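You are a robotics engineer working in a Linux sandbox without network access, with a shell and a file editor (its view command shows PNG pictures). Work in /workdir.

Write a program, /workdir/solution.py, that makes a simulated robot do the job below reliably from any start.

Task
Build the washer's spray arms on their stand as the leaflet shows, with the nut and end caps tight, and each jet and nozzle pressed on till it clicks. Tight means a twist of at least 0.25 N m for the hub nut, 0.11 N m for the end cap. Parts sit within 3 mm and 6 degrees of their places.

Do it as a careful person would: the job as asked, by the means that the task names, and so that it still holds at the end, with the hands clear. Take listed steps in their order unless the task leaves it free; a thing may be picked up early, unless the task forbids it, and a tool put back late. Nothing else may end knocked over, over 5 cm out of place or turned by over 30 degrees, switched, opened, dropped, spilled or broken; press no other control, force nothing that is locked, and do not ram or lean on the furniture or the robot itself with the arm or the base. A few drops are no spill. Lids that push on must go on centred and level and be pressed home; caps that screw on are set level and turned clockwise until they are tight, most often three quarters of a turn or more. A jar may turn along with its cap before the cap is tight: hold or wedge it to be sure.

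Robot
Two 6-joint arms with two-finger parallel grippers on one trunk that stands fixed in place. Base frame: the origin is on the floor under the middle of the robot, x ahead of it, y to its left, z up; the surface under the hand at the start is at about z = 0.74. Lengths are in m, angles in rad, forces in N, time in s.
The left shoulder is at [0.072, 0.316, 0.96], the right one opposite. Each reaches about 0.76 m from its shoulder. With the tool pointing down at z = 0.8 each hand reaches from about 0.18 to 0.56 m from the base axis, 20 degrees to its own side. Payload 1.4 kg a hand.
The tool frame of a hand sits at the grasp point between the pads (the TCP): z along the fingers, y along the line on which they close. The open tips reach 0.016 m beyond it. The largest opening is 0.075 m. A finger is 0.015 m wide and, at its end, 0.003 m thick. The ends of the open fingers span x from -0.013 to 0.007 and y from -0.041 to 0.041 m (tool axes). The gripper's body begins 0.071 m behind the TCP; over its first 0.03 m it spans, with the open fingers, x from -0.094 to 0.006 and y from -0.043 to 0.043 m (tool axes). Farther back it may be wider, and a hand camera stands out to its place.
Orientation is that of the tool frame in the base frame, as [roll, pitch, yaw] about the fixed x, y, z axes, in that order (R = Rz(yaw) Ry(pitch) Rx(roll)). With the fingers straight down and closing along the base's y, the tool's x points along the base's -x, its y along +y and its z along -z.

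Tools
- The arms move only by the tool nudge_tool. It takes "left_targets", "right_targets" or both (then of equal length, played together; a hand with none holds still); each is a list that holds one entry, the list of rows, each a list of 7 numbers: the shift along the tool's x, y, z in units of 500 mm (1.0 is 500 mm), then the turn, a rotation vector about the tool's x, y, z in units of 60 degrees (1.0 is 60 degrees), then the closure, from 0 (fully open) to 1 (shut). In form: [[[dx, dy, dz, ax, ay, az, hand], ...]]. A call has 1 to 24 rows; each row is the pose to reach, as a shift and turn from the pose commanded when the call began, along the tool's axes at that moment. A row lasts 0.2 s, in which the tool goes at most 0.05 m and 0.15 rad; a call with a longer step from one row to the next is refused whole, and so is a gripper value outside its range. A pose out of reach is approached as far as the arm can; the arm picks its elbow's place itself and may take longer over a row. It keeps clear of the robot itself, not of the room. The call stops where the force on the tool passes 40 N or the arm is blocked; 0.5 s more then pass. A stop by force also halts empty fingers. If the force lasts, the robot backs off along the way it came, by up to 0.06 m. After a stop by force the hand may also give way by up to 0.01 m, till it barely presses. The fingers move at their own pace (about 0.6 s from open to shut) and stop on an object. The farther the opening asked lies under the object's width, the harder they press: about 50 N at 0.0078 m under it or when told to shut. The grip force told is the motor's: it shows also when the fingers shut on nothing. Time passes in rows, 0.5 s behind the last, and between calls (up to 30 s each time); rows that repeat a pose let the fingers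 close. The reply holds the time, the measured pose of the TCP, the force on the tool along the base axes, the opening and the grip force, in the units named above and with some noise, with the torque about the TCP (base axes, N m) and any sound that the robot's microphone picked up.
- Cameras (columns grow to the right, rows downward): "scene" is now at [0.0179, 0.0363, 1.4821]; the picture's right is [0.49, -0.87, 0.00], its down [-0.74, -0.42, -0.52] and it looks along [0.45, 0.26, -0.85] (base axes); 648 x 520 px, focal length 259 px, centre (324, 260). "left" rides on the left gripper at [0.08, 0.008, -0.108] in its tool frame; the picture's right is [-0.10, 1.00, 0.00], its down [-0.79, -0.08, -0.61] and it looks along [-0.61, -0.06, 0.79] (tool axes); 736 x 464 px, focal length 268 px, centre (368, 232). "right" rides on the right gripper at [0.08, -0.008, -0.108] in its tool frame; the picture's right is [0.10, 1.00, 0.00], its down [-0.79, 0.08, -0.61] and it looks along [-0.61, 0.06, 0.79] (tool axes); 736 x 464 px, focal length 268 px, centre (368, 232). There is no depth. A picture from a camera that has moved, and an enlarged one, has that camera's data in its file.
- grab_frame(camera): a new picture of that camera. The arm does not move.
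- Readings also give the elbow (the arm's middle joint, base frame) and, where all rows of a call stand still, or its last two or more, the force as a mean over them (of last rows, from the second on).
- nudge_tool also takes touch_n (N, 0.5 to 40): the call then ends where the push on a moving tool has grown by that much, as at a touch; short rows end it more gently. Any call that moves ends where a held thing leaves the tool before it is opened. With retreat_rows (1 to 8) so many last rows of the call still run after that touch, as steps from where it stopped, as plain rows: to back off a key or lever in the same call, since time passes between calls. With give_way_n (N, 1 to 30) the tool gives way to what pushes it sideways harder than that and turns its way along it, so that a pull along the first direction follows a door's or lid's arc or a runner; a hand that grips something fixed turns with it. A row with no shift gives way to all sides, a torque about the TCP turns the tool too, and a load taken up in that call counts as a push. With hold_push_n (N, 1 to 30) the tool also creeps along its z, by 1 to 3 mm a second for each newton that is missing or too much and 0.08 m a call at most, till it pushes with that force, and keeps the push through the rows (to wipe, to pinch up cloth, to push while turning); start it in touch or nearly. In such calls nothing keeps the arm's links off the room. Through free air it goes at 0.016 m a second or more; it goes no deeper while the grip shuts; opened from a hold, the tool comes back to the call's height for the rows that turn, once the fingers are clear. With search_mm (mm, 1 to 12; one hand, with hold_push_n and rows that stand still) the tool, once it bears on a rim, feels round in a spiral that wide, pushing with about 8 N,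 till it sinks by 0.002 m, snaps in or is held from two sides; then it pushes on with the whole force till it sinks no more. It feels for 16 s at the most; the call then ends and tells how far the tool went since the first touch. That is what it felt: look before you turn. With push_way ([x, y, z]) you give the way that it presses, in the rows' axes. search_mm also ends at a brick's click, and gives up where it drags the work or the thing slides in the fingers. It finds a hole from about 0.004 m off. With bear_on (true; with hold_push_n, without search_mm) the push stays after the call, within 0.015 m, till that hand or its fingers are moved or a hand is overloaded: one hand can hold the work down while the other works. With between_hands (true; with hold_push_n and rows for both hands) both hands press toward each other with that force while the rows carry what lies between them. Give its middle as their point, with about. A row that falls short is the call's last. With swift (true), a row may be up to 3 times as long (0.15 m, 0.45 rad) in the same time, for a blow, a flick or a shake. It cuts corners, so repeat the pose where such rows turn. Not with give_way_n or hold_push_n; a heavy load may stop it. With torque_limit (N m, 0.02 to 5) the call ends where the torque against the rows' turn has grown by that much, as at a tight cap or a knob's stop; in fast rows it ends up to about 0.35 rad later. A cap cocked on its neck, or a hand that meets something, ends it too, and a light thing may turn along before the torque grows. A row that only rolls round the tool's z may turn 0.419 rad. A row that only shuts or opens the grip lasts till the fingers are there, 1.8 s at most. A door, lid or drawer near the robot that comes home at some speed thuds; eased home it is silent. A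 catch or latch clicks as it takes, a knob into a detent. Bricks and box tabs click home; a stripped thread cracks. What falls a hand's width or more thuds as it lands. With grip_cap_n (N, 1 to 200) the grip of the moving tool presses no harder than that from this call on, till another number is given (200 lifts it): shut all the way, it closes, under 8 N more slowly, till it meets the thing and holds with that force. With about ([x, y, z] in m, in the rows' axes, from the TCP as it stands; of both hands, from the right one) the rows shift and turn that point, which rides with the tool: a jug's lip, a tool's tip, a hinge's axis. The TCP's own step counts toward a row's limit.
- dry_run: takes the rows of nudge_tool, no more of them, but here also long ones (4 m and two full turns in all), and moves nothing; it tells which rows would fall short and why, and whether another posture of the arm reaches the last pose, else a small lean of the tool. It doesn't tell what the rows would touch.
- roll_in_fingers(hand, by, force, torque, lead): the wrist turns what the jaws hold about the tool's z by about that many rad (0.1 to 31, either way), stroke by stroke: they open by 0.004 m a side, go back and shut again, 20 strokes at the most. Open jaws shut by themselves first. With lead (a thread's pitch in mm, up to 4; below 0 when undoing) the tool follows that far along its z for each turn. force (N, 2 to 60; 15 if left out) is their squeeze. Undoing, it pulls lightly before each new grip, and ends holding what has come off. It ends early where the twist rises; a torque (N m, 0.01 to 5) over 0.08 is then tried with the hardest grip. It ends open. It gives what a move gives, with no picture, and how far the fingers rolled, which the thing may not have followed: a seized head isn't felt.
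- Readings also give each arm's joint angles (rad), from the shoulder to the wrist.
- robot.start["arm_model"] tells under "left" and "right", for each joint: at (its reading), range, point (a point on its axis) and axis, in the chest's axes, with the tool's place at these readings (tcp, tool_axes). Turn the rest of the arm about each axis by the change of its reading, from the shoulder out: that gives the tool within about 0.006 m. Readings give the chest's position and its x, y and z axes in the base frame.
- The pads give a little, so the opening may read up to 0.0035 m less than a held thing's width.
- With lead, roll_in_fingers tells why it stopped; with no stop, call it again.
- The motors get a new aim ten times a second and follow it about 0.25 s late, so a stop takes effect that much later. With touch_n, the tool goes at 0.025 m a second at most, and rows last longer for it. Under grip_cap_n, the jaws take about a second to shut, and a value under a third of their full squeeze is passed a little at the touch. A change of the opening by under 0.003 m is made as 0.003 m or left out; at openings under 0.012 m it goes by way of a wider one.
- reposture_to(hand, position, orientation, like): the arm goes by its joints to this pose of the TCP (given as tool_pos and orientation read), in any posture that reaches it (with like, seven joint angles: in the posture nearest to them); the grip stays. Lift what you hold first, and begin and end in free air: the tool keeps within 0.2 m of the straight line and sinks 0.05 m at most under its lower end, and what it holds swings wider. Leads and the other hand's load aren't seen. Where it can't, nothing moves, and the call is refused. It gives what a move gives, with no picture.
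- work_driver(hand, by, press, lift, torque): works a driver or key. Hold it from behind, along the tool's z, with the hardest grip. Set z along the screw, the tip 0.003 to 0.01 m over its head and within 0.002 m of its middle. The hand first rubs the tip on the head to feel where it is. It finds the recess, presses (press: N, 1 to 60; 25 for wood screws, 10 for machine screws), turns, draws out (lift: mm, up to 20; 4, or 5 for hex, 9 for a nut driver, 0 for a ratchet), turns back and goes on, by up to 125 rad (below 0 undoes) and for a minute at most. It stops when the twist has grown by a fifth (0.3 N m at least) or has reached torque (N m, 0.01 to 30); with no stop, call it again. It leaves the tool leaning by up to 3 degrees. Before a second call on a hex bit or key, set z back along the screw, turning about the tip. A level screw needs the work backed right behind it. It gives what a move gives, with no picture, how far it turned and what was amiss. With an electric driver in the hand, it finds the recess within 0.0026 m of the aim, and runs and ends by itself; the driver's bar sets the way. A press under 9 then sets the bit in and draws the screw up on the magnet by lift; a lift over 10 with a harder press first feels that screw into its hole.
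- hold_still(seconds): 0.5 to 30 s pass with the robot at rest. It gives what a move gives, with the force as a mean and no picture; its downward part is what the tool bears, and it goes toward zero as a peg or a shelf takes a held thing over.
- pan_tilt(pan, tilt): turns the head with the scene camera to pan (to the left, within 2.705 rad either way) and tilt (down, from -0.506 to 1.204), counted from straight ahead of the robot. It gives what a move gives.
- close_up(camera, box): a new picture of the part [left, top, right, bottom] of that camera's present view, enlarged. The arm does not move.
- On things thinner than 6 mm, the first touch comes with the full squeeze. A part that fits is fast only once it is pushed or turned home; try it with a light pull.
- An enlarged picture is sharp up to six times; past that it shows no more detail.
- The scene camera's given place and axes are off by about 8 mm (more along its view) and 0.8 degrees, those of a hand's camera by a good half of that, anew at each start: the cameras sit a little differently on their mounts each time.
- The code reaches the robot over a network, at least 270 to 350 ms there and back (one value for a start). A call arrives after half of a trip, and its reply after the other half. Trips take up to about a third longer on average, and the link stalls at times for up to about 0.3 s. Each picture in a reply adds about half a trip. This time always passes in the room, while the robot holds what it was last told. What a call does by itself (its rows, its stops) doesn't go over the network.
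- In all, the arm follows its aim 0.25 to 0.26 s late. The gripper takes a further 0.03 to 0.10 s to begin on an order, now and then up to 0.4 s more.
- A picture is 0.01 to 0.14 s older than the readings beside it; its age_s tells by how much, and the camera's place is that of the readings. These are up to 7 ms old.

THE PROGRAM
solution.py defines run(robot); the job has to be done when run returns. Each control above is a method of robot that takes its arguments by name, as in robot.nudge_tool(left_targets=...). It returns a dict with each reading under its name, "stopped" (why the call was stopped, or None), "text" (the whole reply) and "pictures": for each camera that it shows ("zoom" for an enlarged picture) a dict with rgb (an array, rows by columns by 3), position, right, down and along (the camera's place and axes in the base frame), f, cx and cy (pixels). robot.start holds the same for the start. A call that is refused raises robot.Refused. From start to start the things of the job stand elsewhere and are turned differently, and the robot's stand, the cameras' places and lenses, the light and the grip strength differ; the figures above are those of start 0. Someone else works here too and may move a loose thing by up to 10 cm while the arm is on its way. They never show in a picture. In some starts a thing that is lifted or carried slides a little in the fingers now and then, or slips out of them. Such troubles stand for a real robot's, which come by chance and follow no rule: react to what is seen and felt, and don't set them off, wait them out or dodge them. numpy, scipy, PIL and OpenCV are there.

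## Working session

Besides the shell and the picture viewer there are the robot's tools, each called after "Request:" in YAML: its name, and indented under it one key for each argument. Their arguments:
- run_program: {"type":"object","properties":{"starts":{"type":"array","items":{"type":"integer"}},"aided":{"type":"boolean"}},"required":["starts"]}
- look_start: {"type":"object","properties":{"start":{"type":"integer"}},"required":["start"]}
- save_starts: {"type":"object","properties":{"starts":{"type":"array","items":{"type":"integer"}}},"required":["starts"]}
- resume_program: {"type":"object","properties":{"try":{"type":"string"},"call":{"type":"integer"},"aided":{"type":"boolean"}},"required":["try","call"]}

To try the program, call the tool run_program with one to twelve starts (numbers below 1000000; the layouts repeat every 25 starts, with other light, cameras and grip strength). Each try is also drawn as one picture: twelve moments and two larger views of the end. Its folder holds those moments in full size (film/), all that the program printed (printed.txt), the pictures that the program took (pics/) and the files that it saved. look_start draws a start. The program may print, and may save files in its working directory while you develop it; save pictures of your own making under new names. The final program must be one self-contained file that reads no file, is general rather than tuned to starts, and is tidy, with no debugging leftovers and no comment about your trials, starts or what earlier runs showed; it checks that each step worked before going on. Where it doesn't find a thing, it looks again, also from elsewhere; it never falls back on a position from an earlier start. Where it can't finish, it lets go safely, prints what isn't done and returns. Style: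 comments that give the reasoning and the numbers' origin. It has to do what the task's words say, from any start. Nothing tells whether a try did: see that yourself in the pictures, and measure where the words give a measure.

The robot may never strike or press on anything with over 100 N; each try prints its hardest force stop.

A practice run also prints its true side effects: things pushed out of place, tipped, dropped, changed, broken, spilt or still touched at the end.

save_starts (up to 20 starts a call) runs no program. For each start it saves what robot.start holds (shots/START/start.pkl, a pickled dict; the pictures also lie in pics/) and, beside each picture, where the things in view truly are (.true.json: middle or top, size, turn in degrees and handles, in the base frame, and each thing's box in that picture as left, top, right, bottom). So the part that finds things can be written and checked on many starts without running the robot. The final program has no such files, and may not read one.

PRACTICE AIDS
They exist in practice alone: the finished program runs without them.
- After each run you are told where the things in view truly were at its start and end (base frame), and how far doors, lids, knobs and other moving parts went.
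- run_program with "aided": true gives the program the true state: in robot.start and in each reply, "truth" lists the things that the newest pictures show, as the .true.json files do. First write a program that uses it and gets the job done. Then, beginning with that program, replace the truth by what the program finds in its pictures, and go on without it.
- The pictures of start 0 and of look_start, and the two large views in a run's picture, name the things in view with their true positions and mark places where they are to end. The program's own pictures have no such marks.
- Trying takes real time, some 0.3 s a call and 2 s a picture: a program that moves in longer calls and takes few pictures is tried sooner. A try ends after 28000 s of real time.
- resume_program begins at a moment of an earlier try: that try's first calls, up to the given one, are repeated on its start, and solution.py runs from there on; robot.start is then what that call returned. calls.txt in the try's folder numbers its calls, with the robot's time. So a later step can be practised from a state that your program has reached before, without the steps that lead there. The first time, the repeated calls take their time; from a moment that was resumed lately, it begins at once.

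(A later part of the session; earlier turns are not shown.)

```bash
cd /workdir/src; cat i_hands.py
```

```text
from h_bench import *
# ---------------------------------------------------------------- taking and laying down

HOVER = 0.055
PARK = np.array([1.2, -0.5, 1.3, 1.2, 0, 0])        # folded at the robot's side, out of the head's view


def fold(arm, relief):
    travel(arm, arm.true_pose(PARK * [arm.side, 1, 1, 1, 1, 1], 0), relief, rest=0)
    arm.parked = True


def park(arm, bench):
    if not arm.parked:
        fold(arm, bench.relief())


def wake(arm, bench):
    """Only one arm is over the table at a time."""
    park(arm.other, bench)
    if arm.parked:
        arm.restate()       # a stop of the other arm resets this one's command, too
        arm.parked = False


def go(arm, goal, bench, rest=3):
    wake(arm, bench)
    travel(arm, goal, bench.relief(), rest)


def span_of(kind, reach):
    return min(2 * (kind.radius + reach) + kind.height, 0.4)


def refit_surroundings(view, bench, part):
    """The fingers pass within millimetres of boards and neighbours, so those are measured in the
    same picture as the part."""
    for i, T in enumerate(bench.boards):
        if np.all(np.abs(apply(inv(T), part.middle)[:2]) < (0.175 + 0.05, 0.11 + 0.05)):
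            prior = stiffness(np.eye(3), [0.004, 0.004, 0.002], [0.002, 0.002, 0.01])
            behind = view.behind(view.hiders + [(p.kind.shape, p.T) for p in bench.loose()])
            seen, share, _ = refine([behind], BOARD, T, T, prior, np.array([8, 6, 4, 2.5, 1.5]) * MM, DARK, 1500)
            say('      board', i, round(share, 2), mmdeg(diff(seen, T)))  #DBG
            if share > 0.6:
                bench.boards[i] = level(seen)
    for other in bench.loose():
        if other is not part and other.kind.round and norm(other.middle - part.middle) < 0.04 + other.kind.radius + part.kind.width / 2:
            rating, T = locate(view, other.kind, other.middle, flat(lowest(other.kind, other.T)), 0.008, [other.T[:3, :3]])
            if rating > other.kind.convincing:
                other.T = shift(other.T, (middle(other.kind, T) - other.middle) * [1, 1, 0])


def inspect(arms, bench, part):
    """Finds how a part lies, from close by; if need be from a second side."""
    kind, relief = part.kind, bench.relief()
    arm = min(arms, key=lambda arm: norm(part.middle - shoulder(arm.side)))
    places = viewpoints(arm, part.middle + kind.height / 2 * UP, relief, 0.19 if kind.round else 0.24)
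    others = [P for P in places if angle_between(P[:3, 0], places[0][:3, 0]) > 0.7]
    for place, reach in zip(places[:1] + others[:1], (0.016, 0.03)):
        go(arm, place, bench)
        view = arm.look(part.middle, max(0.13, span_of(kind, reach + 0.005)), bench.assembly())
        refit_surroundings(view, bench, part)
        ground = bench.ground(kind)
        rating, T = locate(view, kind, part.middle, ground, reach, attitudes(kind, part.T[:3, :3]))
        say('   inspect', kind.name, round(rating, 2), mmdeg(middle(kind, T) - part.middle), T[:3, 2], 'ground', round(lowest(kind, T), 4))  #DBG
        show(view, [(kind.shape, T)] + [(BOARD + r + p, B) for r, p, B in zip(RESTS, PEGS, bench.boards)], 'inspect %s %.2f' % (kind.name, rating), count=kind.edge_count * 3); keep(view, 'inspect', kind=kind, pose=T)  #DBG
        if rating > kind.convincing + kind.lookalike / 2:
            part.T = squared(kind, T, ground)
            return
    bench.letdowns.append((kind, part.middle))
    raise Trouble('the %s is not where it was' % kind.name)


def see_grip(arm, view=None):
    """Measures how the part sits between the fingers. The pads centre and square it, but it may
    lie anywhere along them, and may swivel."""
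    part, T = arm.held, arm.T
    kind, expected = part.kind, T @ part.grip
    view = view or arm.look(middle(kind, expected), span_of(kind, 0.012))
    grain = np.clip(kind.radius / 28, 0.3 * MM, MM)
    search = Search(view.patch(middle(kind, expected), min(kind.radius, 0.12) + 0.022, grain), kind.tint)
    start = search.best(kind.shape, expected, 0.008)[1]
    prior = stiffness(T[:3, :3], [0.004, 0.002, 0.004], [0.03, 0.1, 0.03])
    seen, share, H = refine([view], kind.shape, start, expected, prior, np.array([2, 1.3, 0.8, 0.5, 0.35]) * MM, kind.tint, 2 * kind.edge_count)
    rating = search.map(kind.shape, seen, 0, kind.edge_count)[0, 0]
    say('   grip', kind.name, round(rating, 2), round(share, 2), 'change', mmdeg(diff(inv(T) @ seen, part.grip)), 'middle', mmdeg(middle(kind, inv(T) @ seen)), 'sd', mmdeg(np.sqrt(np.diag(np.linalg.inv(H)))), 'width', arm.width)  #DBG
    show(view, [(kind.shape, seen)], 'grip %s %.2f' % (kind.name, rating), count=kind.edge_count * 3); keep(view, 'grip', kind=kind, pose=seen, tool=T, width=arm.width)  #DBG
    if arm.width < kind.width - 0.005 or rating < kind.convincing - 0.15 and share < 0.5:
        raise Trouble('the %s is no longer in the fingers' % kind.name)
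    part.grip = inv(T) @ seen


def approach(arm, bench, part, goal):
    """Hovers over the part for a last look. Gives the goal, moved along with the part."""
    kind = part.kind
    go(arm, raised(arm, goal, HOVER), bench)
    view = arm.look(part.middle, span_of(kind, 0.022), bench.assembly())
    rating, T = locate(view, kind, part.middle, flat(lowest(kind, part.T)), 0.018, [part.T[:3, :3]])
    say('   hover', kind.name, round(rating, 2), mmdeg(diff(T, part.T)))  #DBG
    show(view, [(kind.shape, T)], 'hover %s %.2f' % (kind.name, rating), count=kind.edge_count * 3); keep(view, 'hover', kind=kind, pose=T)  #DBG
    if rating < kind.convincing - 0.1:
        raise Trouble('the %s has been moved' % kind.name)
    goal = shift(goal, middle(kind, T) - part.middle) if kind.round else T @ inv(part.T) @ goal
    part.T = T
    return within_reach(arm, goal, 0.003)


def pick(arm, bench, part, stance, slack=0.002):
    """Takes the part; the fingers may stay `slack` wider than it is."""
    kind, (goal, roomy) = part.kind, stance
    arm.jaws(opening(kind, roomy))
    goal = approach(arm, bench, part, goal)
    arm.line(raised(arm, goal, 0.03), raised(arm, goal, 0.006))
    arm.poise(goal, TIP, 1.3 * MM, kind.round and abs(part.T[2, 2]) > 0.9, -0.002)
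    high = arm.dip(goal, TIP)
    grip = inv(arm.T) @ part.T
    if high < 0.007:
        arm.jaws(0)
    say('   shut', arm.width, arm.reply[arm.hand + '_finger_force'], mmdeg(diff(arm.T, goal)))  #DBG
    if high >= 0.007 or not -0.004 < arm.width - kind.width < slack:
        arm.jaws(opening(kind, roomy))
        arm.line(raised(arm, arm.T, HOVER))
        bench.letdowns.append((kind, part.middle))
        raise Trouble('the fingers missed the %s' % kind.name)
    part.grip, part.perched, arm.held = shift(grip, [0, -middle(kind, grip)[1], 0]), False, part
    arm.line(raised(arm, arm.T, 0.04), rest=3)


def let_go(arm, roomy, rise=0.04):
    part = arm.held
    part.T = arm.T @ part.grip
    arm.jaws(max(opening(part.kind, roomy), min(arm.width + 0.01, OPEN)))
    arm.held = part.grip = None
    arm.line(raised(arm, arm.T, rise), rest=1)


def lay(arm, goal, X, roomy):
    """Lets the held part down on the table at X, with the hand turned as in `goal`."""
    part = arm.held
    # Aiming 1.5 mm too low costs under a newton, and spares the part a fall.
    down = resting(part.kind, (goal @ part.grip)[:3, :3], X, flat(TABLE - 1.5 * MM))
    goal = within_reach(arm, down @ inv(part.grip), 0.02)
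    arm.line(raised(arm, goal, 0.02), raised(arm, goal, 0.008))
    arm.dip(goal, TIP)
    say('   put', mmdeg(diff(arm.T, goal)))  #DBG
    let_go(arm, roomy)


def put(arm, bench, stance, T):
    part, (goal, roomy) = arm.held, stance
    go(arm, raised(arm, goal, 0.04), bench)
    see_grip(arm)
    lay(arm, goal, middle(part.kind, T), roomy)
    part.T = resting(part.kind, T[:3, :3], part.middle, flat(TABLE))


def set_down(arm, bench):
    """Lays the held part on a free spot, leaning as it does now."""
    part = arm.held
    part.T = arm.T @ part.grip
    poses = places_for(bench, part, [rz(a) @ part.T[:3, :3] for a in np.arange(0, 360, 20) * DEG])
    goals = np.reshape(poses, (-1, 4, 4)) @ inv(part.grip)
    cost = effort(arm, shift(goals, 0.004 * UP), bench.relief(), arm.width, opening(part.kind, True))
    cost += 3 * norm(goals[:, :3, 3] - arm.T[:3, 3])
    if not np.isfinite(cost).any():
        raise Trouble('found no place to lay the %s down' % part.kind.name)
    best = cost.argmin()
    go(arm, raised(arm, goals[best], 0.04), bench)
    lay(arm, goals[best], middle(part.kind, poses[best]), True)


def hand_poses(arm, X, rolls):
    """Poses with the fingertips at X, from all the sides and slants that may come into question."""
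    heading, tilt, roll = (a.ravel() for a in np.meshgrid(np.arange(-90, 91, 7.5), np.arange(-10, 73, 2), rolls))
    R = pointing(heading_of(X - shoulder(arm.side)) + heading * DEG, tilt * DEG) @ rz(roll * DEG)
    return pose(R, X - R @ TIP)


def snatch(arms, bench, part):
    """Takes a part by any grip that holds, such as end to end, and lays it down nearer.
    Gives whether there was such a grip."""
    kind, relief, options = part.kind, bench.relief(part), []
    diagonal = np.hypot(kind.width, kind.height)
    for arm in arms:
        P = hand_poses(arm, part.middle + MM * UP, [0])
        askew = np.sin(2 * angle_between(P[:, :3, 1], part.T[:3, 2])) ** 2
        cost = effort(arm, P, relief, kind.width, opening(kind, True)) + askew + np.abs(P[:, 2, 0])
        options.append((cost.min(), arm, P[cost.argmin()]))
    cost, arm, goal = min(options, key=lambda option: option[0])
    if np.isfinite(cost):
        pick(arm, bench, part, (goal, True), diagonal + 0.002 - kind.width)
        set_down(arm, bench)
    return np.isfinite(cost)


def rake(arms, bench, part):
    """Draws a part some centimetres nearer, or away from its neighbours, with the shut fingers
    on the far edge of its top. On its side the hand reaches 3 cm farther than it can grip."""
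    kind, relief, options = part.kind, bench.relief(part), []
    rim = apply(part.T, kind.points)
    for arm, angle in itertools.product(arms, np.arange(-180, 180, 22.5) * DEG):
        way = rz(angle) @ unit((shoulder(arm.side) - part.middle) * [1, 1, 0])
        path = part.middle + np.arange(1, 11)[:, None] * 0.005 * way
        clear = relief.height(path[:, None] + circle(kind.width / 2 / MM, 0, n=8), 0).max(1) < rim[:, 2].min() + 0.003
        length = 0.005 * np.argmin(np.r_[clear & bench.on_table(path, 0.05), False])
        X = np.r_[(part.middle - way * kind.width * 0.6)[:2], rim[:, 2].max()]
        P = hand_poses(arm, X, [-90, 0, 90])
        P = shift(P, (X[2] - apply(P, finger_points(0, 0)[0])[..., 2].min(1))[:, None] * UP)
        cost = sum(effort(arm, shift(P, d - 0.004 * UP), relief, 0, 0, upright=False) for d in (0, length * way))
        cost += 2 * P[:, :3, 2] @ way + 2 * angle ** 2 + 100 * (0.05 - length)
        if length > 0.015:
            options.append((cost.min(), arm, P[cost.argmin()], length * way))
    cost, arm, goal, stroke = min(options, key=lambda option: option[0], default=(np.inf, None, None, None))
    if not np.isfinite(cost):
        raise Trouble('no hand can get at the %s' % kind.name)
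    say('   rake', round(cost, 1), arm.hand, mmdeg(stroke), 'tilt', round(angle_between(goal[:3, 2], -UP) / DEG), goal[:3, 0])  #DBG
    arm.jaws(0)
    goal = approach(arm, bench, part, goal)
    arm.line(raised(arm, goal, 0.025), raised(arm, goal, 0.006))
    arm.settle(goal, TIP, 2 * MM)
    arm.line(shift(goal, -0.004 * UP), shift(goal, stroke - 0.005 * UP), step=0.005)
    say('   raked', mmdeg(diff(arm.T, goal)))  #DBG
    arm.line(raised(arm, arm.T, 0.04))
    part.T = shift(part.T, 0.7 * stroke)


def drag_stand(arm, bench, grip, way):
    """Slides the stand along the table by its post."""
    arm.jaws(0.05)
    go(arm, raised(arm, bench.stand.T @ grip, 0.1), bench)
    T = see_stand(arm, bench)
    goal = T @ grip
    arm.line(raised(arm, goal, 0.06), goal)
    arm.settle(goal, TIP, 2 * MM)
    arm.jaws(0)
    say('   post', arm.width, mmdeg(diff(arm.T, goal)))  #DBG
    if arm.width > 0.012:
        grip = inv(T) @ arm.T
        # The first steps only bend the soft joints, till they pull with the 20 N that it takes.
        path = steps(T, shift(way[-1], (T[2, 3] - TABLE) * UP), 0.02, 0.07)
        for P in path[:1] + path + path[-1:]:
            arm.strain(P @ grip)
            say('   dragged', mmdeg(diff(arm.T, P @ grip)), arm.reply[arm.hand + '_force'], arm.width)  #DBG
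        arm.relax()
        bench.stand.T = level(arm.T @ inv(grip))
    arm.jaws(0.05)
    arm.line(raised(arm, arm.T, 0.1), rest=3)
    bench.stand.T = level(see_stand(arm, bench))


def see_stand(arm, bench):
    view = arm.look(bench.stand.T[:3, 3] + 0.03 * UP, 0.26, bench.assembly(bench.stand))
    seen = sight_stand(view, bench.stand.T, 0.025, 31 * DEG)
    show(view, [(STAND.shape, seen[0] if seen else bench.stand.T)], 'stand', count=1500)  #DBG
    if not seen:
        raise Trouble('the stand is not where it was')
    return seen[0]
```

```bash
cd /workdir/src; cat j_mount.py l_job.py
```

```text
from i_hands import *
# ---------------------------------------------------------------- seats seen from close by

def see_seat(arm, bench, seat, before=None):
    """The pose of what carries the seat (the stand or an arm), as this arm sees it from where it
    is now, and a close-up. The longest thing in view tells the distance, the close-up the rest."""
    guide = seat.on or next((s for s in bench.seats[3::-2] if s.part and s is not seat), None)
    carried = inv(bench.place_of(guide)) @ bench.place_of(seat.on)
    expected = bench.place_of(seat.on) if before is None else before
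    held = [(arm.held.kind.shape, arm.T @ arm.held.grip)] if arm.held else []
    tip = (expected @ seat.T)[:3, 3] + seat.depth * UP
    wide = arm.look(tip, 0.22)
    close = arm.look((tip + arm.T[:3, 3]) / 2, 0.05 + 2 * min(seat.kind.radius, 0.03))
    fingers = wide.hiders

    def hide_all_but(thing, carrier):
        wide.hiders = close.hiders = fingers + held + bench.assembly(thing, around=(seat, carrier))

    thing = guide.part if guide else bench.stand
    hide_all_but(thing, expected)
    shape, T = thing.kind.shape, expected @ inv(carried)
    search = Search(wide.patch(tip, 0.15, 0.8 * MM))
    swings, depths = ((-4, -2, 0, 2, 4), (-0.005, 0, 0.005)) if before is None else ((-1.5, 0, 1.5), (0,))
    tries = sorted((search.best(shape, moved(T, np.r_[wide.T[:3, 2] * d, UP * a * DEG]), 0.014 if before is None else 0.006, 900)
                    for a in swings for d in depths), key=lambda t: -t[0])
    prior = stiffness(np.eye(3), 0.004, [0.012, 0.012, 0.03])
    fits = []
    for _, start in tries[:3]:
        hide_all_but(thing, start @ carried)
        T = refine([wide], shape, start, start, prior, np.array([3, 2, 1.5]) * MM, None, 1200)[0]
        fits.append(refine([wide, close], shape, T, start, prior, np.array([1.5, 1, 0.7, 0.5]) * MM, None, 1200))
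        if fits[-1][1] > 0.75:
            break
    T, share, H = max(fits, key=lambda fit: fit[1])
    carrier = T @ carried
    say('   guide', [round(t[0], 2) for t in tries[:3]], [round(f[1], 2) for f in fits], mmdeg(diff(carrier @ seat.T, expected @ seat.T)), 'sd', mmdeg(np.sqrt(np.diag(np.linalg.inv(H)))))  #DBG
    if share < 0.45:
        for v in (wide, close): show(v, [(shape, T)], 'badseat', count=2000)  #DBG
        raise Trouble('the stand is not where it was')
    if guide and seat.on is None and not bench.seats[5].part:
        # An arm has half a millimetre and two degrees of play on the post.
        first = carrier  #DBG
        hide_all_but(bench.stand, carrier)
        prior = stiffness(np.eye(3), 0.0004, [0.001, 0.001, 0.03])
        carrier, share, H = refine([wide, close], STAND.shape, carrier, carrier, prior, np.array([3, 2, 1.2, 0.7]) * MM, None, 1200)
        say('   post', round(share, 2), mmdeg(diff(carrier @ seat.T, first @ seat.T)))  #DBG
    for v in (wide, close): show(v, [(shape, T), ((seat.on.kind if seat.on else STAND).shape, carrier)] + held, 'seat %.2f' % share, count=2000); keep(v, 'seat%d' % (v is close), kind=seat.kind, pose=carrier, tool=arm.T, width=arm.width, seat=seat.T, held=arm.held and arm.held.kind, grip=arm.held and arm.held.grip)  #DBG
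    bench.note(guide, T)
    close.hiders = fingers
    return carrier, close


def see_mounted(arm, bench, seat, carrier=None, convincing=0.3):
    """The pose of the seat's part as this arm sees it, and how far that is from the seat."""
    kind = seat.kind
    carrier, close = see_seat(arm, bench, seat, carrier)
    close.hiders = close.hiders + bench.assembly(seat.part, around=(seat, carrier))
    home = carrier @ seat.T
    grain = np.clip(kind.radius / 28, 0.3 * MM, MM)
    search = Search(close.patch(middle(kind, home), min(kind.radius, 0.12) + 0.025, grain), kind.tint)
    heights = np.arange(-3, 14) * MM
    ratings = [search.map(kind.shape, shift(home, z * UP), 1, kind.edge_count).max() for z in heights]
    start = shift(home, heights[np.argmax(ratings)] * UP)
    prior = stiffness(np.eye(3), [0.001, 0.001, 0.004], 0.03)
    T, share, _ = refine([close], kind.shape, start, start, prior, np.array([1.5, 1, 0.7, 0.5]) * MM, kind.tint, 2 * kind.edge_count)
    rating = search.map(kind.shape, T, 0, kind.edge_count)[0, 0]
    off = diff(inv(carrier) @ T, seat.T)
    say('   mounted', kind.name, round(rating, 2), round(share, 2), mmdeg(off), np.round(ratings, 2))  #DBG
    show(close, [(kind.shape, T)], 'mounted %s %.2f' % (kind.name, rating), count=kind.edge_count * 3); keep(close, 'mounted', kind=kind, pose=T, carrier=carrier, seat=seat.T)  #DBG
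    return (T, off) if rating > convincing else (None, None)


# ---------------------------------------------------------------- mounting

def tool_on(seat, carrier, part, near):
    """The tool's pose, as like `near` as can be, that has the part on its seat."""
    T, now = carrier @ seat.T, (near @ part.grip)[:3, :3]
    if part.kind.round:
        axis = np.cross(now[:, 2], T[:3, 2])
        R = rotm(unit(axis) * angle_between(now[:, 2], T[:3, 2])) @ now
    else:
        R = T[:3, :3] @ rz(np.pi * (now[:, 0] @ T[:3, 0] < 0))
    return pose(R, T[:3, 3]) @ inv(part.grip)


def line_up(arm, bench, seat, near, aside):
    """Brings the part to just over its seat's tip. Gives the tool's pose for the seated part."""
    part = arm.held
    go(arm, raised(arm, tool_on(seat, bench.place_of(seat.on), part, near), seat.hover), bench)
    carrier = see_seat(arm, bench, seat)[0]
    see_grip(arm)
    goal = tool_on(seat, carrier, part, near)
    arm.line(shift(goal, (seat.tall + 0.014) * UP), shift(goal, (seat.depth + 0.008) * UP))
    arm.poise(shift(goal, seat.depth * UP), part.grip[:3, 3], 2 * MM, part.kind.round)
    carrier = see_seat(arm, bench, seat, carrier)[0]
    goal = shift(tool_on(seat, carrier, part, near), aside)
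    arm.poise(shift(goal, (seat.depth - MM) * UP), part.grip[:3, 3], 0.7 * MM, part.kind.round)
    return goal, carrier


def lower(arm, seat, goal):
    """Lets the part down over the tip. Gives whether it went on, rather than on top or beside."""
    point = arm.held.grip[:3, 3]
    off = lambda: apply(arm.T, point) - apply(goal, point)
    arm.dip(shift(goal, max(seat.depth - 0.01, 0) * UP), point)
    say('   entered', mmdeg(off()), arm.reply[arm.hand + '_force'], arm.width)  #DBG
    if seat.catch:
        return off()[2] < (seat.depth + seat.catch) / 2 + 0.3 * MM and norm(off()[:2]) < 3.5 * MM
    if off()[2] > seat.depth - 0.005:
        return False
    arm.line(goal, step=0.008)
    arm.dip(goal, point)
    say('   lowered', mmdeg(off()), arm.reply[arm.hand + '_force'], arm.width)  #DBG
    return off()[2] < 0.008 and norm(off()[:2]) < 5 * MM


def press(arm):
    """Pushes the held plug home, no harder than it takes (5 to about 25 N)."""
    clicks = arm.clicks
    for newtons in (5, 9, 13, 17, 21, 26, 31):
        if arm.clicks == clicks:
            arm.bear(newtons, arm.held.grip[:3, 3])
            say('      bear', newtons, mmdeg((arm.T @ arm.held.grip)[:3, 3]), arm.reply[arm.hand + '_force'], arm.width)  #DBG


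def mount(arm, bench, seat, stance, dice):
    """Sets the held part on its seat, and presses it till it clicks if it is a plug. Gives the
    pose in which the seat's carrier was seen."""
    part, (near, roomy) = arm.held, stance
    for attempt in range(3):
        # A second try is aimed a little aside, lest the same small error of sight spoil it too.
        goal, carrier = line_up(arm, bench, seat, near, attempt * dice.normal(0, 0.4 * MM, 3) * [1, 1, 0])
        clicks = arm.clicks
        done = lower(arm, seat, goal)
        if part.kind in (JET, NOZZLE):
            if done and arm.clicks == clicks:
                press(arm)
            done = arm.clicks > clicks
        if arm.width < part.kind.width - 0.005:
            raise Trouble('the %s is no longer in the fingers' % part.kind.name)
        arm.relax()
        if done:
            part.seat, seat.part, seat.turned = seat, part, 0.
            let_go(arm, roomy)
            return carrier
        say('   NOT ON', attempt); show(arm.look(apply(arm.T, TIP), 0.08), [], 'noton')  #DBG
        arm.line(shift(goal, (seat.depth + 0.012) * UP))
    raise Trouble('the %s does not go on' % part.kind.name)


def check(arm, bench, seat, carrier, slack):
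    """Gives the pose of the seat's part and how much too high it sits. If that is more than
    `slack`, or it is not on its seat, it counts as loose again."""
    part = seat.part
    T, off = see_mounted(arm, bench, seat, carrier)
    if T is None or off[2] > slack or norm(off[:2]) > 0.003:
        part.seat = seat.part = None
        if T is not None:
            part.T, part.perched = T, True
        raise Trouble('the %s does not sit right' % part.kind.name)
    return T, off[2]


# ---------------------------------------------------------------- screwing

def turning_stance(arm, X, kind, relief):
    """The longest range through which the hand can roll while it points straight down at X,
    and its pose in the middle of that range."""
    spins = np.arange(-180, 180, 5) * DEG
    P = pose(pointing(heading_of(X - shoulder(arm.side)) + spins), X + TIP)
    free = np.isfinite(effort(arm, P, relief, kind.width, opening(kind, True)))
    runs = [list(run) for ok, run in itertools.groupby(range(len(P)), free.__getitem__) if ok]
    run = max(runs, key=len, default=[0])
    return (len(run) - 1) * 5 * DEG, P[run[len(run) // 2]]


def screwed(T, angle, pitch):
    """The pose turned clockwise about the upright through it, and down the thread."""
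    return pose(rz(-angle) @ T[:3, :3], T[:3, 3] - angle / (2 * np.pi) * pitch * UP)


def stroke(arm, kind, goal, angle, pitch, **stop):
    """Takes the part anew, half the angle back from the pose `goal`, and turns it through that
    angle. Gives how far it went, and whether it went all the way."""
    def arc(T, a, b, pitch):
        return [arm.angles(screwed(T, x, pitch)) for x in np.linspace(a, b, int(abs(b - a) / 0.14) + 2)[1:]]

    start = screwed(goal, -angle / 2, 0)
    arm.follow(arc(goal, -diff(arm.T, goal)[5], -angle / 2, 0))
    arm.dip(start, TIP, 1)
    arm.settle(start, TIP, 1.5 * MM, True)
    arm.jaws(0)
    if not -0.004 < arm.width - kind.width < 0.002:
        raise Trouble('the fingers missed the %s' % kind.name)
    start = arm.T
    free = arm.follow(arc(start, 0, angle, pitch), 1, **stop)
    went = angle / 2 - diff(arm.T, screwed(start, angle / 2, 0))[5]
    say('      stroke', round(went / DEG), free, mmdeg(arm.T[:3, 3] - goal[:3, 3]), arm.reply[arm.hand + '_force'], arm.reply[arm.hand + '_torque'], arm.width)  #DBG
    arm.jaws(opening(kind, True))
    return went, free


def tighten(arms, bench, seat):
    """Screws the nut or a cap on in strokes of half a turn, until two strokes in a row end at
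    a twist well above the one that counts as tight. The turns tell whether it is home then."""
    kind = seat.kind
    pitch, twist, bite = (1.6 * MM, 0.4, 8 * MM) if kind is NUT else (2 * MM, 0.25, 5 * MM)
    X, relief = apply(bench.place_of(seat), [0, 0, seat.catch + bite]), bench.relief(seat.part)
    room, goal, arm = max(((*turning_stance(arm, X, kind, relief), arm) for arm in arms), key=lambda t: t[0])
    angle, stops = min(room - 0.15, 3.1), 0
    say('   tighten', arm.hand, round(room / DEG))  #DBG
    if angle < 0.5:
        raise Trouble('no hand can turn the %s' % kind.name)
    arm.jaws(opening(kind, True))
    go(arm, raised(arm, goal, 0.045), bench)
    T, high = check(arm, bench, seat, None, seat.depth + 0.004)
    goal = shift(goal, apply(T, [0, 0, bite]) - X)
    sunk = lambda: seat.turned / (2 * np.pi) * pitch
    home = shift(goal, min(sunk() - seat.catch, 0) * UP)
    now = lambda: shift(home, max(seat.catch - sunk(), 0) * UP)
    arm.line(shift(goal, 0.02 * UP), shift(goal, 0.002 * UP))
    while stops < 2:
        if sunk() > seat.catch + 0.008:
            seat.turned = 0.
            raise Trouble('the %s does not get tight' % kind.name)
        went, free = stroke(arm, kind, now(), angle, pitch, torque_limit=twist)
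        seat.turned += went
        stops = 0 if free else stops + 1 if went < 0.6 else 1
    # Tight long before the thread's end, it is cocked: then it is undone, to be started anew.
    cocked = sunk() < 0.8 * seat.catch and high > 0.003
    say('   tight', round(seat.turned / 2 / np.pi, 2), 'turns')  #DBG
    while cocked and seat.turned > 0:
        seat.turned += stroke(arm, kind, now(), -angle, pitch)[0]
    arm.line(raised(arm, arm.T, 0.04), rest=1)
    if cocked:
        seat.turned = 0.
        raise Trouble('the %s stuck before it was home' % kind.name)
from k_survey import *
# ---------------------------------------------------------------- the job

class Job:
    def __init__(self, robot):
        self.robot, self.bench, self.done = robot, None, 0
        self.arms = [Arm(robot, hand) for hand in SIDES]
        self.arms[0].other, self.arms[1].other = self.arms[::-1]
        self.head, self.dice, self.setbacks = Head(robot, self.arms), np.random.default_rng(0), 0

    def persist(self, step, *arguments, tries=7):
        """Takes a step; after a setback it frees the hands, looks again and starts the step anew."""
        for self.setbacks in range(tries):
            try:
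                if self.setbacks:
                    self.recover()
                return step(*arguments)
            except (Trouble, self.robot.Refused) as trouble:
                print('Setback:', trouble)
                say('SETBACK', trouble, [(f.name, f.lineno) for f in traceback.extract_tb(trouble.__traceback__)][1:]); checkpoint(self, 'setback')  #DBG
        raise Trouble('too many setbacks')

    def free_hands(self):
        for arm in self.arms:
            if not arm.parked:
                arm.restate()
                if arm.held and arm.width > arm.held.kind.width - 0.005:
                    set_down(arm, self.bench)
                if arm.held:
                    arm.held.grip = arm.held = None
                if arm.closure > 0.97:
                    arm.jaws(arm.width + 0.016)

    def recover(self):
        self.free_hands()
        if self.bench:
            survey(self.head, self.bench, 0.03 * (self.setbacks - 1))

    def look_round(self):
        # Nothing on the table that the arms start over is taller than the stand's 0.125 m.
        for arm in self.arms:
            fold(arm, Relief(np.full(CELLS, TABLE + 0.125, np.float32), []))
        self.bench = first_look(self.head)

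    def calibrate(self, arm):
        bench = self.bench
        arm.errors, arm.sightings = arm.USUAL.copy(), []
        wake(arm, bench)
        calibrate(arm, bench.stand.T, bench.relief())
        park(arm, bench)
        views = [self.head.view(), self.head.view(apply(bench.stand.T, oblong(200, 200, 0)))]
        if see_stand_from_afar(self.head, bench, views) > 0.008:
            raise Trouble('the stand was moved while the %s arm took its bearings' % arm.hand)

    def whim(self, arm, poses):
        return self.dice.uniform(0, 1.5 * min(self.setbacks, 2), len(poses))

    def fetch(self, part, seat):
        """Lays the part down and takes it anew as often as it needs to be turned over, handed
        over or drawn nearer. Gives the arm that holds it and its stance at the seat; without
        a seat, it leaves the part on a free spot."""
        arms, bench = self.arms, self.bench
        known = part.perched
        for _ in range(10):
            if not known:
                inspect(arms, bench, part)
            way, known = next_move(arms, bench, part, seat, self.whim), False
            try:
                if way is None:
                    if not (part.kind.round and snatch(arms, bench, part)):
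                        rake(arms, bench, part)
                    continue
                arm, take, give, T = way
                pick(arm, bench, part, take)
            except OutOfReach:
                # The last look found it farther off; the way is planned anew from that look.
                known = True
                continue
            see_grip(arm)
            if T is None:
                return arm, give
            put(arm, bench, give, T)
            if seat is None:
                return
        raise Trouble('the %s does not come to lie right' % part.kind.name)

    def place_stand(self):
        """Slides the stand to where the hands can work on it, after clearing its way."""
        arms, bench = self.arms, self.bench
        search(arms, bench)
        for drags_left in (2, 1, 0):
            arm, grip, way = plan_stand(arms, bench) if drags_left and not handy(bench) else (None, None, bench.stand.T[None])
            bench.reserved = [(STAND.shape[:1], T) for T in way]
            bench.reserved += [(s.kind.shape, bench.place_of(s, way[-1])) for s in bench.seats if not s.kind.round]
            for part in bench.loose():
                if in_the_way(part, way):
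                    self.fetch(part, None)
            if arm is None:
                return
            drag_stand(arm, bench, grip, way)

    def look_at(self, seat):
        """A part that has slipped from the fingers may have fallen on to its seat."""
        arms, bench = self.arms, self.bench
        part = Part(seat.kind, bench.place_of(seat))
        arm = min(arms, key=lambda arm: norm(part.middle - shoulder(arm.side)))
        for place in viewpoints(arm, part.middle + seat.depth * UP, bench.relief(), 0.19)[:1]:
            go(arm, place, bench)
            part.T, off = see_mounted(arm, bench, seat, None, 0.6)
            if part.T is not None:
                bench.parts.append(part)
                part.perched = seat.kind in (JET, NOZZLE) or off[2] > seat.catch + 0.004
                if not part.perched:
                    part.seat, seat.part = seat, part

    def fill(self, seat):
        arms, bench, kind = self.arms, self.bench, seat.kind
        if seat.part is None and self.setbacks and kind in bench.missing():
            self.look_at(seat)
            search(arms, bench)
        if seat.part is None:
            if not bench.loose(kind):
                raise Trouble('found no %s' % kind.name)
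            X = bench.place_of(seat)[:3, 3]
            part = min(bench.loose(kind), key=lambda p: norm(p.middle - X) - p.perched + self.dice.uniform(0, 0.3 * self.setbacks))
            arm, stance = self.fetch(part, seat)
            carrier = mount(arm, bench, seat, stance, self.dice)
            if not seat.catch:
                check(arm, bench, seat, carrier, 0.004 + 0.001 * self.setbacks)
        if kind in (NUT, CAP):
            tighten(arms, bench, seat)

    def work(self):
        for seat in self.bench.seats[self.done:]:
            say('---- seat', self.done, seat.kind.name)  #DBG
            self.persist(self.fill, seat)
            self.done += 1
            checkpoint(self, seat.kind.name)  #DBG

    def prepare(self):
        self.persist(self.look_round, tries=2)
        for arm in self.arms:
            self.persist(self.calibrate, arm, tries=3)
        checkpoint(self, 'calibrated')  #DBG
        self.persist(self.place_stand)
        checkpoint(self, 'placed')  #DBG

    def withdraw(self):
        self.free_hands()
        for arm in self.arms if self.bench else ():
            park(arm, self.bench)
```

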